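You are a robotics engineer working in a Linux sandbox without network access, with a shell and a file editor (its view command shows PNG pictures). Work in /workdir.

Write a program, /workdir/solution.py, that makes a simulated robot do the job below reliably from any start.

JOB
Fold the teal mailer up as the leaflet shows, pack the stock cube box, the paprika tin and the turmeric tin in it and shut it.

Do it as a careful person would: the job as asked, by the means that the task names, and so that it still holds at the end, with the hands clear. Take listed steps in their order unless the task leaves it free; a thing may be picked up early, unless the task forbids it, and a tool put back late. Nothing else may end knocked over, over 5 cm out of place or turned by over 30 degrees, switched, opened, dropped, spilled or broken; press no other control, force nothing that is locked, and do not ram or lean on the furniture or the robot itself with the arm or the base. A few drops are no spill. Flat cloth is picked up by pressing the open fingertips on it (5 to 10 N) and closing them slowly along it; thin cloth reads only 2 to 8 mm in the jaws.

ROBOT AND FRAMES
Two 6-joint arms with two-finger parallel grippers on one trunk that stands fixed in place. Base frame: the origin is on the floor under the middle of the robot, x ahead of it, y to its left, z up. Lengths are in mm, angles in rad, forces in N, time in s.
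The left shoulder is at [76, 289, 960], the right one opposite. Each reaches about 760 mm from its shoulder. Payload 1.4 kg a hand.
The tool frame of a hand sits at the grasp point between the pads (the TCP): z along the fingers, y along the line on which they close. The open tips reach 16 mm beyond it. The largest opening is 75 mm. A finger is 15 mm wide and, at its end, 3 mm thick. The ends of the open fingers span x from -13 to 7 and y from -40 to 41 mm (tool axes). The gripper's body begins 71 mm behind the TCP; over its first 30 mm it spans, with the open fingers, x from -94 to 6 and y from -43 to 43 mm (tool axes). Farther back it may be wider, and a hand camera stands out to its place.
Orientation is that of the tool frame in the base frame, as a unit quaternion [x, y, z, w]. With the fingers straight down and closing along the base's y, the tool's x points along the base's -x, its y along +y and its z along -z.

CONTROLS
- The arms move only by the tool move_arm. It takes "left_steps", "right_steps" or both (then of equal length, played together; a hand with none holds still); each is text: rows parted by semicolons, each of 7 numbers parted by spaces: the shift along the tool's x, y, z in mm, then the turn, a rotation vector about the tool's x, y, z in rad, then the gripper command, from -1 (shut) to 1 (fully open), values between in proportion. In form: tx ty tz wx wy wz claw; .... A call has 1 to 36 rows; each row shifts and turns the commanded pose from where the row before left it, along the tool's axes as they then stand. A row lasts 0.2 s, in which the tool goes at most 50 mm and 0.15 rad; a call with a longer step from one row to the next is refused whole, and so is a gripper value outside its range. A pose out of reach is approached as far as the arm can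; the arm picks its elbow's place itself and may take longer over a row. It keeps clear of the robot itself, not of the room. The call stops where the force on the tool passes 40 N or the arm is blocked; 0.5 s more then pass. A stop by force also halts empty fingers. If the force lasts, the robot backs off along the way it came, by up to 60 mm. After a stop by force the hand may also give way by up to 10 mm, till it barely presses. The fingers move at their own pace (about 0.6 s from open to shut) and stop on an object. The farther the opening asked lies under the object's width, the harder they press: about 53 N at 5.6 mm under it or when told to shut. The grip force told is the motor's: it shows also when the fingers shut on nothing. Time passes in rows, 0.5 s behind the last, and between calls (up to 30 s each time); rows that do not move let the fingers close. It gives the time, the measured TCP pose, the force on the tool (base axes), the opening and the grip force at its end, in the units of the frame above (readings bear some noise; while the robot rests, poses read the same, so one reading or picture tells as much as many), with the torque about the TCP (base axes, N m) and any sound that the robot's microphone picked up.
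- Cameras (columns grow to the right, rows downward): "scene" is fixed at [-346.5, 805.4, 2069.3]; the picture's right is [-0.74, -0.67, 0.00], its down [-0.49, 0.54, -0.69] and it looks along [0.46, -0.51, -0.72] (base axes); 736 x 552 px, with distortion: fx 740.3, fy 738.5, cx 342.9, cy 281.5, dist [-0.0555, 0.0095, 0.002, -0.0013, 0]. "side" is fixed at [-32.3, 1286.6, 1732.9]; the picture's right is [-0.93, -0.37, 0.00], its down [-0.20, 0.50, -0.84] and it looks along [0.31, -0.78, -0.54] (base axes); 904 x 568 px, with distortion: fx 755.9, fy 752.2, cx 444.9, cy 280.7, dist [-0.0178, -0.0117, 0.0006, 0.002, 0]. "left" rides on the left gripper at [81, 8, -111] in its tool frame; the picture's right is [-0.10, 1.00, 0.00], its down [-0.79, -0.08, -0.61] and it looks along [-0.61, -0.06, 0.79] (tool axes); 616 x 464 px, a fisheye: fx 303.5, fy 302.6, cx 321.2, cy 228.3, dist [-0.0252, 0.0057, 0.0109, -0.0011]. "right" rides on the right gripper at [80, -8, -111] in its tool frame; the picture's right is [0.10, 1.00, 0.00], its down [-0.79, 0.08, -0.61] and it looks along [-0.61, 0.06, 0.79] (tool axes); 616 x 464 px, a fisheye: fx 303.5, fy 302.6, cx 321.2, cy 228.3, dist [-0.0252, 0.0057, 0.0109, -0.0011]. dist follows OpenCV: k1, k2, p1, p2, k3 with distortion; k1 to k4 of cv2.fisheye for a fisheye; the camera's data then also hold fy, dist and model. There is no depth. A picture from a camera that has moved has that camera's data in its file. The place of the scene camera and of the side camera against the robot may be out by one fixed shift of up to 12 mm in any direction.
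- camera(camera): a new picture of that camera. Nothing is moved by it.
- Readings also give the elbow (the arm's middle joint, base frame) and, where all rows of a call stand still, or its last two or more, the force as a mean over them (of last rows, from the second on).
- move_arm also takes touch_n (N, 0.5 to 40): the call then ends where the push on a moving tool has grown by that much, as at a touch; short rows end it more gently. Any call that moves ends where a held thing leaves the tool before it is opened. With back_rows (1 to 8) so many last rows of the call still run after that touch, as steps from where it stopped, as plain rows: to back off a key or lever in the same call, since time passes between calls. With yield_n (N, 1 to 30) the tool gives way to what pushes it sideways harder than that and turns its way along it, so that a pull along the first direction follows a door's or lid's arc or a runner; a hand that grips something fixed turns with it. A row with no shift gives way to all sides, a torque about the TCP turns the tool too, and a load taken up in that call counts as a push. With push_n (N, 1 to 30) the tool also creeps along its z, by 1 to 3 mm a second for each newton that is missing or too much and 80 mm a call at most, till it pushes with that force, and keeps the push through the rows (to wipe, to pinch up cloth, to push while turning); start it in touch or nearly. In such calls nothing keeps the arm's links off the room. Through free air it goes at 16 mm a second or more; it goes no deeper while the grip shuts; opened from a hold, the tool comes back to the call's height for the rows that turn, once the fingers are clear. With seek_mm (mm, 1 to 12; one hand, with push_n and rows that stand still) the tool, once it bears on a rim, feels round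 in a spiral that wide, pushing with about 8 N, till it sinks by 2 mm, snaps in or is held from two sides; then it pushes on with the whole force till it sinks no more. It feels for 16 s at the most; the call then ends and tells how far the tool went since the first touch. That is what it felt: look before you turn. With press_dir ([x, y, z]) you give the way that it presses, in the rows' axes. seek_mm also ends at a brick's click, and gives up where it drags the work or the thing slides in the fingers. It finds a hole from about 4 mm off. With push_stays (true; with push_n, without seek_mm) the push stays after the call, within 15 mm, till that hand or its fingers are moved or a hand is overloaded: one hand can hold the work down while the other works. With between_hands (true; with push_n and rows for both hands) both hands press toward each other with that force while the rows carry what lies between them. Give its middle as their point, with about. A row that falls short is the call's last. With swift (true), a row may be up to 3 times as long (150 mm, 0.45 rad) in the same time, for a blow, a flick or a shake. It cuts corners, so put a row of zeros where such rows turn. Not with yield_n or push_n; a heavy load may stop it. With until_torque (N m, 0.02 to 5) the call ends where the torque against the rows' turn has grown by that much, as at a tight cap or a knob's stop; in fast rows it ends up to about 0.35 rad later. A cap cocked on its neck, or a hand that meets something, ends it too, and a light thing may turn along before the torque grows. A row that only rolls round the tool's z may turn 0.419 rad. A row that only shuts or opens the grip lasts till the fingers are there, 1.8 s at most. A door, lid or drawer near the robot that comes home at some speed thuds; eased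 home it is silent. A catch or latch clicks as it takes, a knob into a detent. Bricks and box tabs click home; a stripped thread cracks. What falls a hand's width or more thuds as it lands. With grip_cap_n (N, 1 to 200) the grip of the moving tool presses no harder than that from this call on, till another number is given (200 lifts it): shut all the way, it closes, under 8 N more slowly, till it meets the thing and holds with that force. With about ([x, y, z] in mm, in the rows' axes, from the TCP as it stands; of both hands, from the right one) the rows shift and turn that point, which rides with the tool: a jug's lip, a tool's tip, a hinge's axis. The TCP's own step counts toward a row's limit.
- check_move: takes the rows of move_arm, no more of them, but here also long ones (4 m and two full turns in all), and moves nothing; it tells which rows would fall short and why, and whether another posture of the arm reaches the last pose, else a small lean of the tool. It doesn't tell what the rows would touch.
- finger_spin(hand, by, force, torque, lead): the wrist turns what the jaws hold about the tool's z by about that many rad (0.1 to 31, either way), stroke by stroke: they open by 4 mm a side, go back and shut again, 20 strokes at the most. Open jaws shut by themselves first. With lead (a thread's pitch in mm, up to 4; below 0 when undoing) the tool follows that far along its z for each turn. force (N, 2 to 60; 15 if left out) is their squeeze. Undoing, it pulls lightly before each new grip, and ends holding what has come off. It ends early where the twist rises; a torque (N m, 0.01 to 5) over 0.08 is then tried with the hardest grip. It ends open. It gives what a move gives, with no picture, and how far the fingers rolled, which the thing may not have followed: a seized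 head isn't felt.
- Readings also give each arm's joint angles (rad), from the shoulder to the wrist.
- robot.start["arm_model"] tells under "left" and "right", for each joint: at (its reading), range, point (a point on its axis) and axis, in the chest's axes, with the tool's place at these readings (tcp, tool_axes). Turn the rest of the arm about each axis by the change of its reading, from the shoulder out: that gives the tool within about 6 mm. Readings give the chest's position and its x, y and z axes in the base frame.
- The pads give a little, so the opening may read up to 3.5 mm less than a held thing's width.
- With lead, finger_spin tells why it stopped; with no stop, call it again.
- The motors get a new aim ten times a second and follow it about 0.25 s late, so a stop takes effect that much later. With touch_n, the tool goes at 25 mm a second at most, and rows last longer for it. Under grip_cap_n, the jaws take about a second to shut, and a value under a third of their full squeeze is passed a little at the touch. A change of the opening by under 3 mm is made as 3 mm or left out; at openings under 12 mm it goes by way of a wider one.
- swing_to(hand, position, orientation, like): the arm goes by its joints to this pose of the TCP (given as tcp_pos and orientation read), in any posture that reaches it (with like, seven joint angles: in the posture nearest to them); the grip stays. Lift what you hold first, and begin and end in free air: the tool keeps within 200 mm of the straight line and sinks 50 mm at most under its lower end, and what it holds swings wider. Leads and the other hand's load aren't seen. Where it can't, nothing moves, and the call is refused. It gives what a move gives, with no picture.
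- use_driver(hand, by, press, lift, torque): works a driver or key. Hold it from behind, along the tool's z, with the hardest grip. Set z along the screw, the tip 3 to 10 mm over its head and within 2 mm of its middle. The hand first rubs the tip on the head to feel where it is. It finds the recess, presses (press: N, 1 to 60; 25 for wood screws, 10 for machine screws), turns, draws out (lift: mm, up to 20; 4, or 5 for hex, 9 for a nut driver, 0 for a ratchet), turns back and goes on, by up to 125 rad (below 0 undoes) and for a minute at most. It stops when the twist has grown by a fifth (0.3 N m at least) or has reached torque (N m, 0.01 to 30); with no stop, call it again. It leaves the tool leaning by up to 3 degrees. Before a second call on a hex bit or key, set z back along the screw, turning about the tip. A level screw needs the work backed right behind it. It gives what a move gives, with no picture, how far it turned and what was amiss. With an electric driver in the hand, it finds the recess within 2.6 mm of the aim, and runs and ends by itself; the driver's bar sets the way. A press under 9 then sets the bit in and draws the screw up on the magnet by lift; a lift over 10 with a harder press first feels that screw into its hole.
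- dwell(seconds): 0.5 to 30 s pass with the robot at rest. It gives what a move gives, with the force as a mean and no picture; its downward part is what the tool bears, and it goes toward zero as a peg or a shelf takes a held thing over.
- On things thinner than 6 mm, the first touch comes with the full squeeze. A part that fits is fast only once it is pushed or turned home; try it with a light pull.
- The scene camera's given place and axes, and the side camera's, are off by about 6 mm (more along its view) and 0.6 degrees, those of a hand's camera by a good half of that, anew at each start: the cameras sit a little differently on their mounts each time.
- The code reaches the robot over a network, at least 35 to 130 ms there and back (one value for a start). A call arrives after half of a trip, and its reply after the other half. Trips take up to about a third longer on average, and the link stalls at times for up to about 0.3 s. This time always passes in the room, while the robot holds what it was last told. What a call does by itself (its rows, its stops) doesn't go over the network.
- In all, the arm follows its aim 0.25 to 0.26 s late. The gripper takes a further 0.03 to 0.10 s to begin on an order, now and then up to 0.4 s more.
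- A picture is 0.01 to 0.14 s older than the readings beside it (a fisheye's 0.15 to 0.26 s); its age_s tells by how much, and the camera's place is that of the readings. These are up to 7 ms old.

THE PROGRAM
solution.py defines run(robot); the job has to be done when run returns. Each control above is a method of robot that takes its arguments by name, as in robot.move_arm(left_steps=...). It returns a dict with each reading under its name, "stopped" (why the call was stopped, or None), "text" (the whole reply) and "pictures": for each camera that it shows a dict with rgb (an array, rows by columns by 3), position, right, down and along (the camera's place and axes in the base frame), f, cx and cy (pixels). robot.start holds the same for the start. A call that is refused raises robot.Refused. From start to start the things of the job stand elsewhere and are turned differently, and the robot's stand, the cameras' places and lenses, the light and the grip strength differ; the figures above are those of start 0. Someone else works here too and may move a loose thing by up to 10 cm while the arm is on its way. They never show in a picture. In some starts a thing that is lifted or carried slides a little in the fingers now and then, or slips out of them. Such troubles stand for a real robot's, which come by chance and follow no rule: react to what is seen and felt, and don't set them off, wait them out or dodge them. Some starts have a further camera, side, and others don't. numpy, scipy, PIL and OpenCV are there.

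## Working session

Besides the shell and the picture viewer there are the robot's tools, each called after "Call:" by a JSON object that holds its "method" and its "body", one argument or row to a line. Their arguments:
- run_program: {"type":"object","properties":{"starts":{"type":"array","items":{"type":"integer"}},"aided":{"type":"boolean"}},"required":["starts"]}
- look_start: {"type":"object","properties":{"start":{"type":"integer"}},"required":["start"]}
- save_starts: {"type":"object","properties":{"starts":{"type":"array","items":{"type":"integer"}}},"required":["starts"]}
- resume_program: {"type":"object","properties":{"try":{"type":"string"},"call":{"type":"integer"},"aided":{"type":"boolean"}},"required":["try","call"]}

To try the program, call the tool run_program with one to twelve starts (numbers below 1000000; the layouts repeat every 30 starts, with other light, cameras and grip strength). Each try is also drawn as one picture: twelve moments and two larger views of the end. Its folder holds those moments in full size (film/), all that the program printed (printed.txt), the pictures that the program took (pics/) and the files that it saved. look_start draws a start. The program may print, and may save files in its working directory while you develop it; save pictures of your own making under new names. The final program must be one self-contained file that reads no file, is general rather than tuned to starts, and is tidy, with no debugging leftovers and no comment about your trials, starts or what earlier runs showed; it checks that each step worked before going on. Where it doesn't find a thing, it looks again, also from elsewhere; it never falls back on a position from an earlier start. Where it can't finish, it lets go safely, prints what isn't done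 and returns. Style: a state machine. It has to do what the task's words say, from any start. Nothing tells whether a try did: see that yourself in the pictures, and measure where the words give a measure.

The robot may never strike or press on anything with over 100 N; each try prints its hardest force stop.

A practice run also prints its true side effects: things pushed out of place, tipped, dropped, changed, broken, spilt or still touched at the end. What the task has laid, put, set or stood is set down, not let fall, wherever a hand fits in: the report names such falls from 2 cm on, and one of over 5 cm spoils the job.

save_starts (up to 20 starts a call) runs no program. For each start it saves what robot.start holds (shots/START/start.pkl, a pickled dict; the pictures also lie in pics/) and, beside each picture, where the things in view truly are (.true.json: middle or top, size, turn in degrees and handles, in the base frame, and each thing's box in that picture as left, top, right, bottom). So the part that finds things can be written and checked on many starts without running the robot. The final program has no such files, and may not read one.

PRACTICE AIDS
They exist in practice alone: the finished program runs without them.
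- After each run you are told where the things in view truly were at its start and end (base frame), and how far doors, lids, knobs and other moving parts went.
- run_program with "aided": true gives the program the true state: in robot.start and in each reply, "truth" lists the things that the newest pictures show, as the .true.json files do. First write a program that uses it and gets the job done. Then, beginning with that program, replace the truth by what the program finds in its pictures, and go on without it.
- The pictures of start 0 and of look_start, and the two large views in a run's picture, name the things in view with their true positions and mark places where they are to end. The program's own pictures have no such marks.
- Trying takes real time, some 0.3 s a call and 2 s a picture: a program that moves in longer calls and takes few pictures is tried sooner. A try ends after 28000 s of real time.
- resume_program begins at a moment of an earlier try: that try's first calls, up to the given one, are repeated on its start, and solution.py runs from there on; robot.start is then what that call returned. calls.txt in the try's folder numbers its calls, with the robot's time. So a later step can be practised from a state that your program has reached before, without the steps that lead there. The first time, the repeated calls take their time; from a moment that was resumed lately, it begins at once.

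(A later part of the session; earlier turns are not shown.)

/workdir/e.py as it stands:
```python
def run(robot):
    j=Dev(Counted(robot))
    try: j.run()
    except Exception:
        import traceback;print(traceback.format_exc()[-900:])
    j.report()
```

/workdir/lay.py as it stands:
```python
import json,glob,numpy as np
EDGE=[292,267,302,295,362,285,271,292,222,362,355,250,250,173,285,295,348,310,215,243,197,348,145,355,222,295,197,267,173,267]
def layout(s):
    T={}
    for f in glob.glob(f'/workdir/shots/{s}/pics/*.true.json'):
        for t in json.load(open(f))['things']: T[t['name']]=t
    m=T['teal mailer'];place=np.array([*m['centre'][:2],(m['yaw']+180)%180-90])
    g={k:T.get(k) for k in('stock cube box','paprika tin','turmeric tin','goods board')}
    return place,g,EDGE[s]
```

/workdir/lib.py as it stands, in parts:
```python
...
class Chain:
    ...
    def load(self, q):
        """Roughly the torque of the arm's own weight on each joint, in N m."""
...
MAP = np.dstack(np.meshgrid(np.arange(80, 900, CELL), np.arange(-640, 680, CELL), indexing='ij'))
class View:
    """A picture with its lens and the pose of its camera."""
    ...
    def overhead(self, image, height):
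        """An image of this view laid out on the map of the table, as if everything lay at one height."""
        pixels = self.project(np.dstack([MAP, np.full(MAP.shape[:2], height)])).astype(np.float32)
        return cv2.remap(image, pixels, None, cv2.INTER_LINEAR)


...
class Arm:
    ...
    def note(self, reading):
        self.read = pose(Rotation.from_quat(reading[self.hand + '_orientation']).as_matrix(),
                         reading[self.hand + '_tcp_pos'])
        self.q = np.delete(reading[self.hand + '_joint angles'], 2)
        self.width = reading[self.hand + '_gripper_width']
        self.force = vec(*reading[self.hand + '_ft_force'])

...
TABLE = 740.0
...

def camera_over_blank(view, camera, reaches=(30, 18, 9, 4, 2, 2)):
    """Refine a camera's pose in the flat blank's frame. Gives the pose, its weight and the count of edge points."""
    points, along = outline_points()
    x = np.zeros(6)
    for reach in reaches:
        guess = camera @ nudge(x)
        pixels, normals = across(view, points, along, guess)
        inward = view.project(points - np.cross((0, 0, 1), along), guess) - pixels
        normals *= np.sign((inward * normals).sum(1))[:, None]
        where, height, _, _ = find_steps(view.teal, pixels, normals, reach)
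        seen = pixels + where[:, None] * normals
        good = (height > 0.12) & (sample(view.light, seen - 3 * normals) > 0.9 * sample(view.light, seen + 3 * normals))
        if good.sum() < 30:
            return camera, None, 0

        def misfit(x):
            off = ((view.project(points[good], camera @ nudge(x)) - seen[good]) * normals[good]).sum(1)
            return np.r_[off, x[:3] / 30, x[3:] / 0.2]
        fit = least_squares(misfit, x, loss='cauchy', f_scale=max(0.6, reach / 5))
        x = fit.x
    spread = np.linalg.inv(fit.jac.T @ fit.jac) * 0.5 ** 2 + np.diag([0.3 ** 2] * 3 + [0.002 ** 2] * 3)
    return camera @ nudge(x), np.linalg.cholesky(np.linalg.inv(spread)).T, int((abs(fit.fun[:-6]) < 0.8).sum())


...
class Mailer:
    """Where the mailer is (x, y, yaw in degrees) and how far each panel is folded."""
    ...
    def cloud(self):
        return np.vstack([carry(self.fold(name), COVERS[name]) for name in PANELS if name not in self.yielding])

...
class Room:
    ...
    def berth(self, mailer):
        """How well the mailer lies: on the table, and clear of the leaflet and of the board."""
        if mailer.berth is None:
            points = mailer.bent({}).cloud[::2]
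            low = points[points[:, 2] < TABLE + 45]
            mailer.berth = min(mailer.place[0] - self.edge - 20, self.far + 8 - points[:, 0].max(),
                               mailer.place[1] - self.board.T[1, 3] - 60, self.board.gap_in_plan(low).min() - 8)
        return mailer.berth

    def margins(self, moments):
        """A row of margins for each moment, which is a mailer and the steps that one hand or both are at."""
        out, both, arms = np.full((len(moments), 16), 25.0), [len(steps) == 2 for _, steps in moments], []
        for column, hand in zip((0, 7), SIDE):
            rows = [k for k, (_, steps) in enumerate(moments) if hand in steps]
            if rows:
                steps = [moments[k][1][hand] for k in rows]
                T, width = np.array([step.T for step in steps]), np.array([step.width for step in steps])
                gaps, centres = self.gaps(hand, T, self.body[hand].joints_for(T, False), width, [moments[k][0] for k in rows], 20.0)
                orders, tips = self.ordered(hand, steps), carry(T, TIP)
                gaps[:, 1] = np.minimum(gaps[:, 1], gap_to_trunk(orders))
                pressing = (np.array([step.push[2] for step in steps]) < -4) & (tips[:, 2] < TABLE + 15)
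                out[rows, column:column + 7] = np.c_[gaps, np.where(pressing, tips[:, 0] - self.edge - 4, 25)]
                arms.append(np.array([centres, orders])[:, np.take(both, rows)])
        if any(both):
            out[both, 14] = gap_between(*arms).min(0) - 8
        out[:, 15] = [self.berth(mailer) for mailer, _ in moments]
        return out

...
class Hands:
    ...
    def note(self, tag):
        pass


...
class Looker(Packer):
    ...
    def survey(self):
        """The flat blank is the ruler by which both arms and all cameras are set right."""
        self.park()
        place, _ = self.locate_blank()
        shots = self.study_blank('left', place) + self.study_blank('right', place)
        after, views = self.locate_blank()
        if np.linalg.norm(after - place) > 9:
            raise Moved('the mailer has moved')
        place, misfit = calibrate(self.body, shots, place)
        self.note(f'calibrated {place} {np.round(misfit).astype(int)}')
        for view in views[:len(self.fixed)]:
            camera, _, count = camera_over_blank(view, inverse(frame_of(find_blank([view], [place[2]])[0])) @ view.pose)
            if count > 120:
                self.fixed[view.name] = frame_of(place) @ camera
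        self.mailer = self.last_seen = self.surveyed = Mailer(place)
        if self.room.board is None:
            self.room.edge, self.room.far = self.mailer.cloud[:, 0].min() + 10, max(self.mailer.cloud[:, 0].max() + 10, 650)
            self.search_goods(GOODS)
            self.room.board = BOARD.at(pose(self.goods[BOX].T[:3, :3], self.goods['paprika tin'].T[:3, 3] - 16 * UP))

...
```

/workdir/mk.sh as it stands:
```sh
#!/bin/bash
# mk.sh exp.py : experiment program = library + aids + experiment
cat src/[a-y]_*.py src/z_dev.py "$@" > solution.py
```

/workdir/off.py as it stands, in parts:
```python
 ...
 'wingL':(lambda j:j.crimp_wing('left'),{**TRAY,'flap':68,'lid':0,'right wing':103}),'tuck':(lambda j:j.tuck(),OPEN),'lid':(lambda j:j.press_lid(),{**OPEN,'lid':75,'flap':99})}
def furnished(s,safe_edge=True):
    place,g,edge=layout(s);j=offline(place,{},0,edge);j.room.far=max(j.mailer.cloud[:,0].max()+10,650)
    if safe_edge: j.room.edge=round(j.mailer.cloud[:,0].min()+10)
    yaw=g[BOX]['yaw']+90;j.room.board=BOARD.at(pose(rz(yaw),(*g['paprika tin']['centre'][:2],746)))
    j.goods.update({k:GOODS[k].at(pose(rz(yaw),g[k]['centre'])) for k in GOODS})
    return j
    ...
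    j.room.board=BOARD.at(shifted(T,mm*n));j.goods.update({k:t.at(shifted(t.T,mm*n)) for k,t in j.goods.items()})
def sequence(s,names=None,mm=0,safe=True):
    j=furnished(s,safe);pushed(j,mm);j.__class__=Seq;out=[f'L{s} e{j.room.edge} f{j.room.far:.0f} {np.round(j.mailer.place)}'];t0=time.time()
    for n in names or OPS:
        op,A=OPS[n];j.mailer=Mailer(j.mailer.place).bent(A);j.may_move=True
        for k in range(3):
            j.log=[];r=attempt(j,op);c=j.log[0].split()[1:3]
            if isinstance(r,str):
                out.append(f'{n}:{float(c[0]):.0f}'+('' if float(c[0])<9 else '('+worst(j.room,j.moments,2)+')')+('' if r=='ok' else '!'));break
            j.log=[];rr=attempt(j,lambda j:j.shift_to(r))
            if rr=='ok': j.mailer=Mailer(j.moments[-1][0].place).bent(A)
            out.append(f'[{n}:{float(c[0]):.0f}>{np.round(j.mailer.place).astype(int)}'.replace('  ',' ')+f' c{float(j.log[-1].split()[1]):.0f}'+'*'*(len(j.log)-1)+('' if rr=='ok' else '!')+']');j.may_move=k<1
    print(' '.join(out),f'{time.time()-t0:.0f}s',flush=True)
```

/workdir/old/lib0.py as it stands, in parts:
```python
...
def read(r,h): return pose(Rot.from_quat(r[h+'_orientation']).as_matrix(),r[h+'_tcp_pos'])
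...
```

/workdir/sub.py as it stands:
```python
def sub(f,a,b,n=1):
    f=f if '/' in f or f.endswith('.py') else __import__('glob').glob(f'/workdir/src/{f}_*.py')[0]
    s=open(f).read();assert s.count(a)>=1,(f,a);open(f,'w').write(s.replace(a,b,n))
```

View /tmp/ed.png

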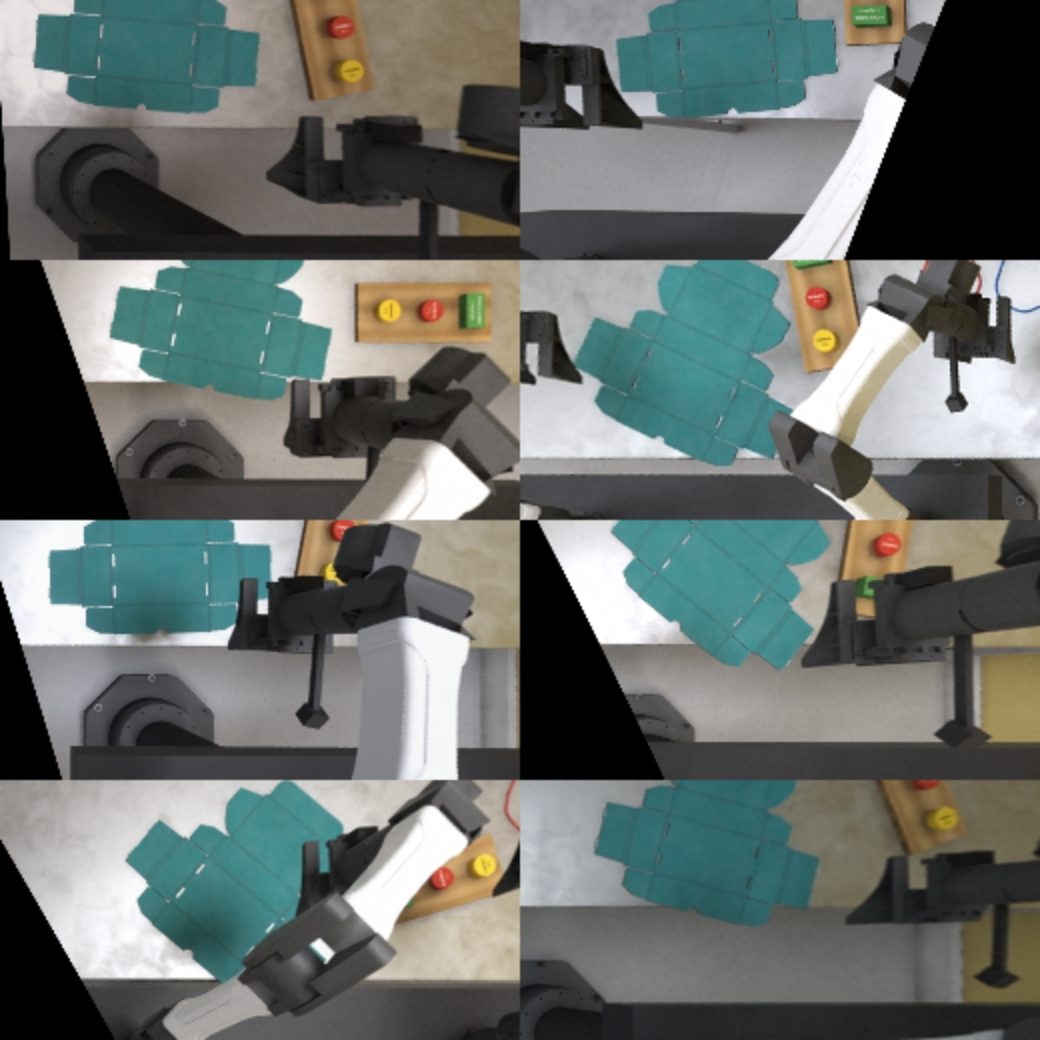

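```bash
cd /workdir; cat > /tmp/ed.py <<'E'
exec(open('/workdir/off.py').read())
def find_edge(views,place):
    xs,ys=MAP[1:-1,0,0],MAP[0,:,1];out=0
    for view in views:
        light=np.log(view.overhead(view.light,TABLE)+20)
        bare=view.overhead(np.float32((view.teal<0.12)&(view.light>50)),TABLE)>0.99
        steps=np.ma.masked_array(light[2:]-light[:-2],~(bare[2:]&bare[:-2]))[:,np.abs(ys-100)<400]
        out=out+np.abs(np.ma.median(steps,axis=1).filled(0))*(steps.count(1)>40)
    ok=(xs>225)&(xs<place[0]-30);k=np.argmax(out*ok)
    return xs[k],out[k],(out*ok*(abs(xs-xs[k])>14)).max()
for s in range(30):
    place,g,edge=layout(s);m=Mailer(place);lo=m.cloud[:,0].min()
    st=pickle.load(open(f'/workdir/shots/{s}/start.pkl','rb'));vs=[View(st['pictures'][k]) for k in('scene','side') if k in st['pictures']]
    print(s,edge,round(lo),round(place[0]),[np.round(find_edge([v],place),3).tolist() for v in vs])
E
python /tmp/ed.py
```

```text
0 292 295 433 [[268.0, 0.284, 0.277], [300.0, 0.284, 0.047]]
1 267 278 408 [[252.0, 0.486, 0.016], [256.0, 0.418, 0.01]]
2 302 307 439 [[304.0, 0.456, 0.02], [308.0, 0.392, 0.009]]
3 295 298 451 [[304.0, 0.298, 0.166], [320.0, 0.234, 0.049]]
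4 362 377 502 [[344.0, 0.376, 0.027], [236.0, 0.563, 0.355]]
5 285 270 444 [[308.0, 0.61, 0.029], [312.0, 0.398, 0.021]]
6 271 282 412 [[292.0, 0.284, 0.041], [308.0, 0.281, 0.024]]
7 292 289 440 [[304.0, 0.462, 0.016], [312.0, 0.579, 0.018]]
8 222 246 376 [[244.0, 0.438, 0.012], [240.0, 0.594, 0.049]]
9 362 346 472 [[364.0, 0.474, 0.051], [340.0, 0.421, 0.031]]
10 355 313 447 [[356.0, 0.651, 0.035], [356.0, 0.122, 0.01]]
11 250 238 364 [[260.0, 0.264, 0.014], [260.0, 0.311, 0.016]]
12 250 268 429 [[236.0, 0.425, 0.004], [232.0, 0.104, 0.04]]
13 173 182 337 [[276.0, 0.005, 0.004], [288.0, 0.01, 0.008]]
14 285 298 479 [[304.0, 0.418, 0.118], [304.0, 0.209, 0.061]]
15 295 342 459 [[296.0, 0.663, 0.012], [304.0, 0.727, 0.062]]
16 348 371 491 [[348.0, 0.495, 0.028], [348.0, 0.085, 0.015]]
17 310 326 449 [[344.0, 0.32, 0.034], [348.0, 0.522, 0.032]]
18 215 233 374 [[236.0, 0.524, 0.019], [248.0, 0.089, 0.044]]
19 243 253 397 [[264.0, 0.317, 0.02], [248.0, 0.076, 0.058]]
20 197 207 403 [[340.0, 0.009, 0.006], [356.0, 0.01, 0.009]]
21 348 297 476 [[352.0, 0.443, 0.042], [344.0, 0.321, 0.012]]
22 145 157 338 [[228.0, 0.012, 0.008], [272.0, 0.019, 0.018]]
23 355 309 450 [[348.0, 0.388, 0.028], [352.0, 0.353, 0.028]]
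24 222 234 378 [[244.0, 0.362, 0.012], [244.0, 0.394, 0.031]]
25 295 314 436 [[296.0, 0.54, 0.035], [300.0, 0.186, 0.02]]
26 197 192 318 [[248.0, 0.028, 0.021], [248.0, 0.021, 0.019]]
27 267 259 413 [[304.0, 0.482, 0.014], [312.0, 0.661, 0.027]]
28 173 208 333 [[240.0, 0.016, 0.012], [280.0, 0.006, 0.006]]
29 267 335 464 [[300.0, 0.248, 0.021], [304.0, 0.186, 0.056]]
```

```bash
cd /workdir; python - <<'E'
exec(open('sub.py').read())
sub('d','''def camera_over_blank(''','''def find_table_edge(view, place):
    """The table's front edge: the farthest straight line across the map on this side of the blank, or else where the blank begins."""
    light = np.log(view.overhead(view.light, TABLE) + 20)
    bare = view.overhead(np.float32(view.teal < 0.12) - view.hidden, TABLE) > 0.99
    steps = np.ma.masked_array(light[2:] - light[:-2], ~(bare[2:] & bare[:-2]))[:, np.abs(MAP[0, :, 1] - 100) < 400]
    lines = MAP[1:-1, 0, 0][np.abs(np.ma.median(steps, axis=1).filled(0)) * (steps.count(1) > 40) > 0.14]
    return max(lines[np.abs(lines - place[0] + 155) < 100], default=place[0] - 125)


def camera_over_blank(''')
sub('l',"""            self.room.edge, self.room.far = self.mailer.cloud[:, 0].min() + 10, max(self.mailer.cloud[:, 0].max() + 10, 650)
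""","""            self.room.edge, self.room.far = find_table_edge(self.view('scene'), place), max(self.mailer.cloud[:, 0].max() + 10, 650)
            self.note(f'edge {self.room.edge}')
""")
sub('f',"mailer.place[0] - self.edge - 20,","mailer.place[0] - self.edge - 32,")
sub('f',"""                pressing = (np.array([step.push[2] for step in steps]) < -4) & (tips[:, 2] < TABLE + 15)
""","""                pressing = np.array([step.push[2] < -max(4, np.hypot(*step.push[:2])) for step in steps])
""")
E
cat src/[a-y]_*.py > lib.py
cat > /tmp/ed.py <<'E'
exec(open('/workdir/off.py').read())
out=[]
for s in range(30):
    place,g,edge=layout(s)
    st=pickle.load(open(f'/workdir/shots/{s}/start.pkl','rb'));out.append(int(find_table_edge(View(st['pictures']['scene']),place)))
print(out);print(EDGE)
E
python /tmp/ed.py; ls shots | wc -l; grep -n "search_goods\|def park" src/*.py
```

```text
[296, 252, 308, 304, 348, 312, 296, 308, 248, 364, 356, 260, 240, 204, 304, 296, 348, 348, 236, 268, 204, 352, 200, 348, 248, 296, 200, 304, 208, 300]
[292, 267, 302, 295, 362, 285, 271, 292, 222, 362, 355, 250, 250, 173, 285, 295, 348, 310, 215, 243, 197, 348, 145, 355, 222, 295, 197, 267, 173, 267]
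30
src/l_look.py:43:    def park(self):
src/l_look.py:106:            self.search_goods(GOODS)
src/l_look.py:127:    def search_goods(self, names):
src/m_job.py:67:                self.search_goods([name])
```

```bash
cd /workdir; sed -i 's/^EDGE=.*/EDGE=[300,250,300,300,350,300,300,300,250,350,350,250,250,200,300,300,350,350,250,250,200,350,200,350,250,300,200,300,200,300]/' lay.py; sed -i 's/def furnished(s,safe_edge=True)/def furnished(s,safe_edge=False)/; s/mm=0,safe=True/mm=0,safe=False/' off.py; ./mk.sh x_dev.py e.py; python -c "exec(open('solution.py').read())"; python -m pyflakes lib.py 2>/dev/null | head
```

```text
(no output)
```

Call:
{"method": "run_program", "body": {
  "starts": [94,98,103,106,108,118,107,109,99],
  "aided": true
}}

```text
start 94: the program ran to its end; ended at 1950 s after 991 calls; force stops 0; side effects: none; picture: runs/099_start94/film.png
truly, at the start (base frame, mm): teal mailer middle [502.0, 274.0, 741.0], turned -95.0 degrees; stock cube box middle [631.0, -65.0, 762.0], turned -79.0 degrees; teal mailer inside top [506.0, 273.0, 743.0], turned -95.0 degrees; paprika tin middle [548.0, -81.0, 762.0], turned -79.0 degrees; turmeric tin middle [464.0, -98.0, 762.0], turned -79.0 degrees; teal mailer right front ear middle [406.0, 160.0, 741.0], turned to -0.0 degrees (shut 90.0, open 0.0); teal mailer front wall middle [415.0, 281.0, 741.0], turned to 0.0 degrees (shut 90.0, open 0.0); teal mailer right outer wall middle [492.0, 147.0, 741.0], turned to -0.0 degrees (shut 90.0, open 0.0); teal mailer right wall top middle [489.0, 114.0, 741.0], turned to 0.0 degrees (shut 90.0, open 0.0); teal mailer right inner wall middle [486.0, 83.0, 741.0], turned to 0.0 degrees (shut 90.0, open 0.0); teal mailer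 left front ear middle [426.0, 402.0, 741.0], turned to -0.0 degrees (shut 90.0, open 0.0); teal mailer right back ear middle [578.0, 146.0, 741.0], turned to 0.0 degrees (shut 90.0, open 0.0); teal mailer back wall middle [590.0, 266.0, 741.0], turned to -0.0 degrees (shut 90.0, open 0.0); teal mailer left outer wall middle [513.0, 401.0, 741.0], turned to -0.0 degrees (shut 90.0, open 0.0); teal mailer left wall top middle [515.0, 433.0, 741.0], turned to 0.0 degrees (shut 90.0, open 0.0); teal mailer left inner wall middle [518.0, 465.0, 741.0], turned to 0.0 degrees (shut 90.0, open 0.0)
truly, at the end (base frame, mm): teal mailer middle [414.0, 100.0, 741.0], turned -89.0 degrees; stock cube box middle [450.0, 79.0, 763.0], turned -85.0 degrees; teal mailer inside top [418.0, 100.0, 743.0], turned -89.0 degrees; paprika tin middle [404.0, 125.0, 753.0], turned -103.0 degrees; turmeric tin middle [415.0, 78.0, 753.0], turned -116.0 degrees; teal mailer left wall top middle [412.0, 195.0, 800.0], turned to 81.3 degrees (shut 90.0, open 0.0); teal mailer left lid wing middle [449.0, 185.0, 858.0], turned to 98.8 degrees (shut 90.0, open 0.0); teal mailer left outer wall middle [412.0, 199.0, 771.0], turned to 89.6 degrees (shut 90.0, open 0.0); teal mailer left inner wall middle [412.0, 192.0, 772.0], turned to 98.0 degrees (shut 90.0, open 0.0); teal mailer tuck flap middle [449.0, 101.0, 925.0], turned to 63.5 degrees (shut 90.0, open 0.0); teal mailer front wall middle [355.0, 99.0, 770.0], turned to 89.4 degrees (shut 90.0, open 0.0); teal mailer lid middle [472.0, 102.0, 857.0], turned to 0.1 degrees (shut 90.0, open 0.0); teal mailer back wall middle [473.0, 102.0, 771.0], turned to 90.3 degrees (shut 90.0, open 0.0); teal mailer right lid wing middle [453.0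, 14.0, 858.0], turned to 88.6 degrees (shut 90.0, open 0.0); teal mailer right wall top middle [416.0, 5.0, 800.0], turned to 81.6 degrees (shut 90.0, open 0.0); teal mailer right front ear middle [383.0, 5.0, 769.0], turned to 89.5 degrees (shut 90.0, open 0.0)
truly, parts that move: teal mailer right front ear turns from 90 (shut) to 0 (open) degrees: -0 at the start, -73.4 to 144.1 on the way, 89.5 at the end; teal mailer front wall turns from 90 (shut) to 0 (open) degrees: 0 at the start, -0.1 to 161.1 on the way, 89.4 at the end; teal mailer right outer wall turns from 90 (shut) to 0 (open) degrees: -0 at the start, -0.1 to 90.5 on the way, 89.6 at the end; teal mailer right wall top turns from 90 (shut) to 0 (open) degrees: 0 at the start, 0 to 98.4 on the way, 81.6 at the end; teal mailer right inner wall turns from 90 (shut) to 0 (open) degrees: 0 at the start, 0 to 110.6 on the way, 97.6 at the end; teal mailer left front ear turns from 90 (shut) to 0 (open) degrees: -0 at the start, -73.4 to 150.8 on the way, 89.5 at the end; teal mailer right back ear turns from 90 (shut) to 0 (open) degrees: 0 at the start, -34 to 139 on the way, 89.5 at the end; teal mailer back wall turns from 90 (shut) to 0 (open) degrees: -0 at the start, -0 to 156.8 on the way, 90.3 at the end
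Not done: pack the stock cube box, and all that follows it. Last trouble: the right hand cannot reach [524. -85. 965.].
{'turn the left front ear in': 2, 'fold the right wing': 2} shifts 10 mishaps 8 end at pack the stock cube box (413.3,102.3,2.0) F=88 B=90 lid=1 flap=63 eLF=89 eRF=84 eLB=85 eRB=81 oL=90 oR=89 tL=79 tR=79 iL=101 iR=101 wL=99 wR=87

start 98: the program ran to its end; ended at 1474 s after 777 calls; force stops 1, the hardest at 40 N; side effects: none; picture: runs/099_start98/film.png
truly, at the start (base frame, mm): teal mailer middle [376.0, 186.0, 741.0], turned -99.0 degrees; stock cube box middle [397.0, -119.0, 762.0], turned 2.0 degrees; teal mailer inside top [380.0, 185.0, 743.0], turned -99.0 degrees; paprika tin middle [400.0, -204.0, 762.0], turned 2.0 degrees; turmeric tin middle [404.0, -289.0, 762.0], turned 2.0 degrees; goods board middle [400.0, -204.0, 746.0], turned 2.0 degrees; teal mailer front wall middle [289.0, 200.0, 741.0], turned to 0.0 degrees (shut 90.0, open 0.0); teal mailer back wall middle [463.0, 172.0, 741.0], turned to -0.0 degrees (shut 90.0, open 0.0); teal mailer right outer wall middle [355.0, 60.0, 741.0], turned to -0.0 degrees (shut 90.0, open 0.0); teal mailer right front ear middle [271.0, 80.0, 741.0], turned to -0.0 degrees (shut 90.0, open 0.0); teal mailer left outer wall middle [396.0, 312.0, 741.0], turned to -0.0 degrees (shut 90.0, open 0.0); teal mailer right wall top middle [350.0, 28.0, 741.0], turned to 0.0 degrees (shut 90.0, open 0.0); teal mailer right back ear middle [442.0, 52.0, 741.0], turned to 0.0 degrees (shut 90.0, open 0.0); teal mailer left front ear middle [309.0, 319.0, 741.0], turned to -0.0 degrees (shut 90.0, open 0.0); teal mailer right inner wall middle [345.0, -3.0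, 741.0], turned to 0.0 degrees (shut 90.0, open 0.0); teal mailer left back ear middle [481.0, 291.0, 741.0], turned to 0.0 degrees (shut 90.0, open 0.0)
truly, at the end (base frame, mm): teal mailer middle [474.0, 137.0, 741.0], turned -78.0 degrees; stock cube box middle [400.0, -128.0, 762.0], turned 1.0 degrees; teal mailer inside top [478.0, 138.0, 743.0], turned -78.0 degrees; paprika tin middle [401.0, -213.0, 762.0], turned 1.0 degrees; turmeric tin middle [403.0, -298.0, 762.0], turned 1.0 degrees; teal mailer left inner wall middle [434.0, 325.0, 742.0], turned to 0.0 degrees (shut 90.0, open 0.0); teal mailer left wall top middle [441.0, 293.0, 742.0], turned to 0.6 degrees (shut 90.0, open 0.0); teal mailer left front ear middle [423.0, 224.0, 768.0], turned to 88.0 degrees (shut 90.0, open 0.0); teal mailer left lid wing middle [511.0, 254.0, 858.0], turned to 22.6 degrees (shut 90.0, open 0.0); teal mailer left outer wall middle [447.0, 262.0, 742.0], turned to 0.2 degrees (shut 90.0, open 0.0); teal mailer left back ear middle [488.0, 241.0, 771.0], turned to 82.2 degrees (shut 90.0, open 0.0); goods board middle [401.0, -214.0, 746.0], turned 1.0 degrees; teal mailer front wall middle [417.0, 125.0, 770.0], turned to 92.3 degrees (shut 90.0, open 0.0); teal mailer tuck flap middle [549.0, 153.0, 939.0], turned to 0.1 degrees (shut 90.0, open 0.0); teal mailer lid middle [541.0, 151.0, 857.0], turned to -0.9 degrees (shut 90.0, open 0.0); teal mailer back wall middle [534.0, 150.0, 771.0], turned to 85.5 degrees (shut 90.0, open 0.0)
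truly, parts that move: teal mailer front wall turns from 90 (shut) to 0 (open) degrees: 0 at the start, -0.1 to 159.9 on the way, 92.3 at the end; teal mailer back wall turns from 90 (shut) to 0 (open) degrees: -0 at the start, -0.1 to 155.2 on the way, 85.5 at the end; teal mailer right outer wall turns from 90 (shut) to 0 (open) degrees: -0 at the start, -0 to 90.5 on the way, 50.3 at the end; teal mailer right front ear turns from 90 (shut) to 0 (open) degrees: -0 at the start, -69.9 to 144.7 on the way, 88.3 at the end; teal mailer left outer wall turns from 90 (shut) to 0 (open) degrees: -0 at the start, -3.6 to 4.9 on the way, 0.2 at the end; teal mailer right wall top turns from 90 (shut) to 0 (open) degrees: 0 at the start, -1 to 107.4 on the way, 39.3 at the end; teal mailer right back ear turns from 90 (shut) to 0 (open) degrees: 0 at the start, -30.7 to 142.8 on the way, 83.7 at the end; teal mailer left front ear turns from 90 (shut) to 0 (open) degrees: -0 at the start, -69.9 to 153.3 on the way, 88 at the end
SHORT ['right hand out of reach, approached as far as the arm can: row 20 (row 20: joint 4 at its end (1 is at the shoulder); short by 9.0 mm and 0.087 rad)']
SHORT ['right hand out of reach, approached as far as the arm can: row 13 (row 13: the arm would meet the other arm; short by 15.0 mm and 0.087 rad)']
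SHORT ['right hand out of reach, approached as far as the arm can: row 20 (row 20: joint 4 at its end (1 is at the shoulder); short by 6.0 mm and 0.07 rad)']
SHORT ['right hand out of reach, approached as far as the arm can: row 1 (row 1: the arm would meet the other arm; short by 3.0 mm and 0.052 rad)']
SHORT ['right hand out of reach, approached as far as the arm can: row 1 (row 1: the arm would meet the other arm; short by 5.0 mm and 0.087 rad)']
Not done: roll the right side in, and all that follows it. Last trouble: the mailer has moved.
{'set the back wall': 4, 'turn the left front ear in': 3, 'roll the right side in': 4} shifts 8 mishaps 8 end at roll the right side in (458.9,146.4,15.3) F=82 B=86 lid=-3 flap=3 eLF=86 eRF=88 eLB=81 eRB=86 oR=49 tR=58 iR=54 wL=23

start 103: the program ran to its end; ended at 2029 s after 980 calls; force stops 0; side effects: none; picture: runs/099_start103/film.png
truly, at the start (base frame, mm): teal mailer middle [337.0, 221.0, 741.0], turned -115.0 degrees; stock cube box middle [594.0, -46.0, 762.0], turned -80.0 degrees; teal mailer inside top [341.0, 219.0, 743.0], turned -115.0 degrees; paprika tin middle [511.0, -61.0, 762.0], turned -80.0 degrees; turmeric tin middle [427.0, -76.0, 762.0], turned -80.0 degrees; teal mailer front wall middle [258.0, 258.0, 741.0], turned to 0.0 degrees (shut 90.0, open 0.0); teal mailer back wall middle [417.0, 184.0, 741.0], turned to -0.0 degrees (shut 90.0, open 0.0); teal mailer left outer wall middle [391.0, 336.0, 741.0], turned to -0.0 degrees (shut 90.0, open 0.0); teal mailer right outer wall middle [283.0, 106.0, 741.0], turned to -0.0 degrees (shut 90.0, open 0.0); teal mailer left front ear middle [310.0, 367.0, 741.0], turned to -0.0 degrees (shut 90.0, open 0.0); teal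 mailer right front ear middle [207.0, 148.0, 741.0], turned to -0.0 degrees (shut 90.0, open 0.0); teal mailer left wall top middle [405.0, 366.0, 741.0], turned to 0.0 degrees (shut 90.0, open 0.0); teal mailer left back ear middle [467.0, 294.0, 741.0], turned to 0.0 degrees (shut 90.0, open 0.0); teal mailer right back ear middle [364.0, 75.0, 741.0], turned to 0.0 degrees (shut 90.0, open 0.0); teal mailer right wall top middle [269.0, 76.0, 741.0], turned to 0.0 degrees (shut 90.0, open 0.0); teal mailer left inner wall middle [419.0, 395.0, 741.0], turned to 0.0 degrees (shut 90.0, open 0.0)
truly, at the end (base frame, mm): teal mailer right wall top middle [395.0, 25.0, 800.0], turned to 78.0 degrees (shut 90.0, open 0.0); teal mailer lid middle [401.0, 120.0, 797.0], turned to 91.3 degrees (shut 90.0, open 0.0); teal mailer left wall top middle [406.0, 215.0, 800.0], turned to 81.3 degrees (shut 90.0, open 0.0); teal mailer right lid wing middle [396.0, 35.0, 776.0], turned to 96.9 degrees (shut 90.0, open 0.0); teal mailer right inner wall middle [395.0, 28.0, 772.0], turned to 101.1 degrees (shut 90.0, open 0.0); teal mailer right outer wall middle [395.0, 21.0, 771.0], turned to 89.6 degrees (shut 90.0, open 0.0); teal mailer front wall middle [341.0, 123.0, 770.0], turned to 89.4 degrees (shut 90.0, open 0.0); teal mailer tuck flap middle [344.0, 123.0, 769.0], turned to 88.2 degrees (shut 90.0, open 0.0); teal mailer left lid wing middle [406.0, 204.0, 776.0], turned to 96.2 degrees (shut 90.0, open 0.0); teal mailer left inner wall middle [406.0, 211.0, 772.0], turned to 97.9 degrees (shut 90.0, open 0.0); teal mailer left outer wall middle [406.0, 218.0, 771.0], turned to 89.6 degrees (shut 90.0, open 0.0); teal mailer back wall middle [459.0, 116.0, 771.0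], turned to 91.0 degrees (shut 90.0, open 0.0); goods board middle [511.0, -61.0, 746.0], turned -80.0 degrees
truly, parts that move: teal mailer front wall turns from 90 (shut) to 0 (open) degrees: 0 at the start, -0.3 to 159.6 on the way, 89.4 at the end; teal mailer back wall turns from 90 (shut) to 0 (open) degrees: -0 at the start, -0.1 to 155.5 on the way, 91 at the end; teal mailer left outer wall turns from 90 (shut) to 0 (open) degrees: -0 at the start, -1.9 to 90.4 on the way, 89.6 at the end; teal mailer right outer wall turns from 90 (shut) to 0 (open) degrees: -0 at the start, -0.1 to 90.5 on the way, 89.6 at the end; teal mailer left front ear turns from 90 (shut) to 0 (open) degrees: -0 at the start, -68.7 to 147.6 on the way, 89.5 at the end; teal mailer right front ear turns from 90 (shut) to 0 (open) degrees: -0 at the start, -68.7 to 143.6 on the way, 89.5 at the end; teal mailer left wall top turns from 90 (shut) to 0 (open) degrees: 0 at the start, 0 to 98.7 on the way, 81.3 at the end; teal mailer left back ear turns from 90 (shut) to 0 (open) degrees: 0 at the start, -54.2 to 141.9 on the way, 89.5 at the end
SHORT ["right hand out of reach, approached as far as the arm can: row 8 (row 8: the arm can't take that pose from this posture; short by 8.0 mm and 0.0 rad)"]
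{'raise the back wall': 2, 'set the back wall': 2, 'turn the left front ear in': 2} shifts 14 mishaps 4 end at None (396.3,125.7,-2.2) F=88 B=92 lid=91 flap=85 eLF=87 eRF=84 eLB=83 eRB=81 oL=89 oR=88 tL=79 tR=79 iL=101 iR=101 wL=74 wR=95

start 106: the program ran to its end; ended at 1726 s after 861 calls; force stops 1, the hardest at 40 N; side effects: none; picture: runs/099_start106/film.png
truly, at the start (base frame, mm): teal mailer middle [491.0, 245.0, 741.0], turned -88.0 degrees; stock cube box middle [659.0, -113.0, 762.0], turned -101.0 degrees; teal mailer inside top [495.0, 245.0, 743.0], turned -88.0 degrees; paprika tin middle [576.0, -98.0, 762.0], turned -101.0 degrees; turmeric tin middle [492.0, -82.0, 762.0], turned -101.0 degrees; teal mailer front wall middle [403.0, 242.0, 741.0], turned to 0.0 degrees (shut 90.0, open 0.0); teal mailer right front ear middle [408.0, 121.0, 741.0], turned to -0.0 degrees (shut 90.0, open 0.0); teal mailer right outer wall middle [495.0, 117.0, 741.0], turned to -0.0 degrees (shut 90.0, open 0.0); teal mailer left front ear middle [400.0, 363.0, 741.0], turned to -0.0 degrees (shut 90.0, open 0.0); teal mailer right wall top middle [496.0, 85.0, 741.0], turned to 0.0 degrees (shut 90.0, open 0.0); teal mailer right inner wall middle [497.0, 53.0, 741.0], turned to 0.0 degrees (shut 90.0, open 0.0); teal mailer left outer wall middle [487.0, 372.0, 741.0], turned to -0.0 degrees (shut 90.0, open 0.0); teal mailer back wall middle [579.0, 248.0, 741.0], turned to -0.0 degrees (shut 90.0, open 0.0); teal mailer right back ear middle [581.0, 127.0, 741.0], turned to 0.0 degrees (shut 90.0, open 0.0); teal mailer left wall top middle [486.0, 405.0, 741.0], turned to 0.0 degrees (shut 90.0, open 0.0); teal mailer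 left inner wall middle [485.0, 436.0, 741.0], turned to 0.0 degrees (shut 90.0, open 0.0)
truly, at the end (base frame, mm): teal mailer left wall top middle [392.0, 208.0, 800.0], turned to 81.2 degrees (shut 90.0, open 0.0); teal mailer right wall top middle [407.0, 18.0, 800.0], turned to 81.6 degrees (shut 90.0, open 0.0); teal mailer lid middle [400.0, 113.0, 797.0], turned to 91.5 degrees (shut 90.0, open 0.0); teal mailer left lid wing middle [393.0, 197.0, 776.0], turned to 96.9 degrees (shut 90.0, open 0.0); teal mailer right lid wing middle [407.0, 28.0, 776.0], turned to 95.2 degrees (shut 90.0, open 0.0); teal mailer left inner wall middle [392.0, 204.0, 772.0], turned to 98.1 degrees (shut 90.0, open 0.0); teal mailer left outer wall middle [392.0, 211.0, 771.0], turned to 89.6 degrees (shut 90.0, open 0.0); teal mailer right inner wall middle [407.0, 22.0, 772.0], turned to 97.6 degrees (shut 90.0, open 0.0); teal mailer right outer wall middle [407.0, 15.0, 771.0], turned to 89.6 degrees (shut 90.0, open 0.0); teal mailer front wall middle [340.0, 108.0, 770.0], turned to 89.4 degrees (shut 90.0, open 0.0); teal mailer tuck flap middle [344.0, 109.0, 769.0], turned to 88.0 degrees (shut 90.0, open 0.0); teal mailer back wall middle [458.0, 118.0, 771.0], turned to 90.8 degrees (shut 90.0, open 0.0); goods board middle [576.0, -98.0, 746.0], turned -101.0 degrees
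truly, parts that move: teal mailer front wall turns from 90 (shut) to 0 (open) degrees: 0 at the start, 0 to 160.9 on the way, 89.4 at the end; teal mailer right front ear turns from 90 (shut) to 0 (open) degrees: -0 at the start, -73 to 147.7 on the way, 89.5 at the end; teal mailer right outer wall turns from 90 (shut) to 0 (open) degrees: -0 at the start, -0 to 90.5 on the way, 89.6 at the end; teal mailer left front ear turns from 90 (shut) to 0 (open) degrees: -0 at the start, -73 to 147.1 on the way, 89.5 at the end; teal mailer right wall top turns from 90 (shut) to 0 (open) degrees: 0 at the start, 0 to 98.9 on the way, 81.6 at the end; teal mailer right inner wall turns from 90 (shut) to 0 (open) degrees: 0 at the start, -0.1 to 110.2 on the way, 97.6 at the end; teal mailer left outer wall turns from 90 (shut) to 0 (open) degrees: -0 at the start, -0.1 to 90.4 on the way, 89.6 at the end; teal mailer back wall turns from 90 (shut) to 0 (open) degrees: -0 at the start, -0.1 to 154.9 on the way, 90.8 at the end
{'turn the left front ear in': 2, 'pack the stock cube box': 3} shifts 9 mishaps 3 end at None (395.4,117.3,5.1) F=89 B=91 lid=91 flap=84 eLF=86 eRF=86 eLB=85 eRB=82 oL=89 oR=89 tL=79 tR=79 iL=101 iR=101 wL=73 wR=75

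start 108: the program ran to its end; ended at 2088 s after 1060 calls; force stops 0; side effects: none; picture: runs/099_start108/film.png
truly, at the start (base frame, mm): teal mailer middle [374.0, 206.0, 741.0], turned -105.0 degrees; stock cube box middle [403.0, -96.0, 762.0], turned -15.0 degrees; teal mailer inside top [378.0, 205.0, 743.0], turned -105.0 degrees; paprika tin middle [381.0, -178.0, 762.0], turned -15.0 degrees; turmeric tin middle [360.0, -260.0, 762.0], turned -15.0 degrees; teal mailer front wall middle [289.0, 229.0, 741.0], turned to 0.0 degrees (shut 90.0, open 0.0); goods board middle [381.0, -178.0, 746.0], turned -15.0 degrees; teal mailer right outer wall middle [340.0, 83.0, 741.0], turned to -0.0 degrees (shut 90.0, open 0.0); teal mailer back wall middle [459.0, 182.0, 741.0], turned to -0.0 degrees (shut 90.0, open 0.0); teal mailer right front ear middle [258.0, 112.0, 741.0], turned to -0.0 degrees (shut 90.0, open 0.0); teal mailer right wall top middle [332.0, 51.0, 741.0], turned to 0.0 degrees (shut 90.0, open 0.0); teal mailer right inner wall middle [323.0, 21.0, 741.0], turned to 0.0 degrees (shut 90.0, open 0.0); teal mailer right back ear middle [426.0, 66.0, 741.0], turned to 0.0 degrees (shut 90.0, open 0.0); teal mailer left outer wall middle [407.0, 329.0, 741.0], turned to -0.0 degrees (shut 90.0, open 0.0); teal mailer left front ear middle [322.0, 345.0, 741.0], turned to -0.0 degrees (shut 90.0, open 0.0); teal mailer left back ear middle [489.0, 300.0, 741.0], turned to 0.0 degrees (shut 90.0, open 0.0)
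truly, at the end (base frame, mm): teal mailer middle [410.0, 81.0, 741.0], turned -93.0 degrees; stock cube box middle [436.0, 78.0, 753.0], turned -90.0 degrees; teal mailer inside top [414.0, 81.0, 743.0], turned -93.0 degrees; paprika tin middle [396.0, 49.0, 753.0], turned -39.0 degrees; turmeric tin middle [397.0, 110.0, 753.0], turned -27.0 degrees; teal mailer tuck flap middle [351.0, 84.0, 855.0], turned to 60.2 degrees (shut 90.0, open 0.0); teal mailer left lid wing middle [412.0, 166.0, 816.0], turned to 97.1 degrees (shut 90.0, open 0.0); teal mailer right lid wing middle [404.0, -1.0, 817.0], turned to 103.0 degrees (shut 90.0, open 0.0); teal mailer lid middle [421.0, 81.0, 833.0], turned to 53.5 degrees (shut 90.0, open 0.0); teal mailer left wall top middle [414.0, 177.0, 800.0], turned to 82.3 degrees (shut 90.0, open 0.0); teal mailer right wall top middle [405.0, -14.0, 800.0], turned to 80.8 degrees (shut 90.0, open 0.0); teal mailer left inner wall middle [414.0, 173.0, 772.0], turned to 96.9 degrees (shut 90.0, open 0.0); teal mailer right inner wall middle [406.0, -10.0, 772.0], turned to 98.4 degrees (shut 90.0, open 0.0); teal mailer left outer wall middle [415.0, 180.0, 771.0], turned to 89.6 degrees (shut 90.0, open 0.0); teal mailer right outer wall middle [405.0, -17.0, 771.0], turned to 89.6 degrees (shut 90.0, open 0.0); teal mailer front wall middle [351.0, 84.0, 770.0], turned to 90.8 degrees (shut 90.0, open 0.0)
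truly, parts that move: teal mailer front wall turns from 90 (shut) to 0 (open) degrees: 0 at the start, 0 to 160.2 on the way, 90.8 at the end; teal mailer right outer wall turns from 90 (shut) to 0 (open) degrees: -0 at the start, -0 to 90.5 on the way, 89.6 at the end; teal mailer back wall turns from 90 (shut) to 0 (open) degrees: -0 at the start, -0.1 to 156.8 on the way, 91.2 at the end; teal mailer right front ear turns from 90 (shut) to 0 (open) degrees: -0 at the start, -70.8 to 143.4 on the way, 89.5 at the end; teal mailer right wall top turns from 90 (shut) to 0 (open) degrees: 0 at the start, 0 to 95.4 on the way, 80.8 at the end; teal mailer right inner wall turns from 90 (shut) to 0 (open) degrees: 0 at the start, 0 to 110.8 on the way, 98.4 at the end; teal mailer right back ear turns from 90 (shut) to 0 (open) degrees: 0 at the start, -33.7 to 146 on the way, 89.5 at the end; teal mailer left outer wall turns from 90 (shut) to 0 (open) degrees: -0 at the start, -0.1 to 90.4 on the way, 89.6 at the end
SHORT ["right hand out of reach, approached as far as the arm can: row 7 (row 7: the arm can't take that pose from this posture; short by 36.0 mm and 0.122 rad)"]
{'lift the left wing': 2, 'turn the left front ear in': 2, 'fold the right wing': 2, 'tuck the flap in': 4} shifts 13 mishaps 2 end at tuck the flap in (412.6,84.5,-2.5) F=90 B=92 lid=53 flap=61 eLF=83 eRF=83 eLB=84 eRB=84 oL=90 oR=89 tL=79 tR=79 iL=101 iR=101 wL=96 wR=95

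start 118: the program ran to its end; ended at 1821 s after 875 calls; force stops 0; side effects: none; picture: runs/099_start118/film.png
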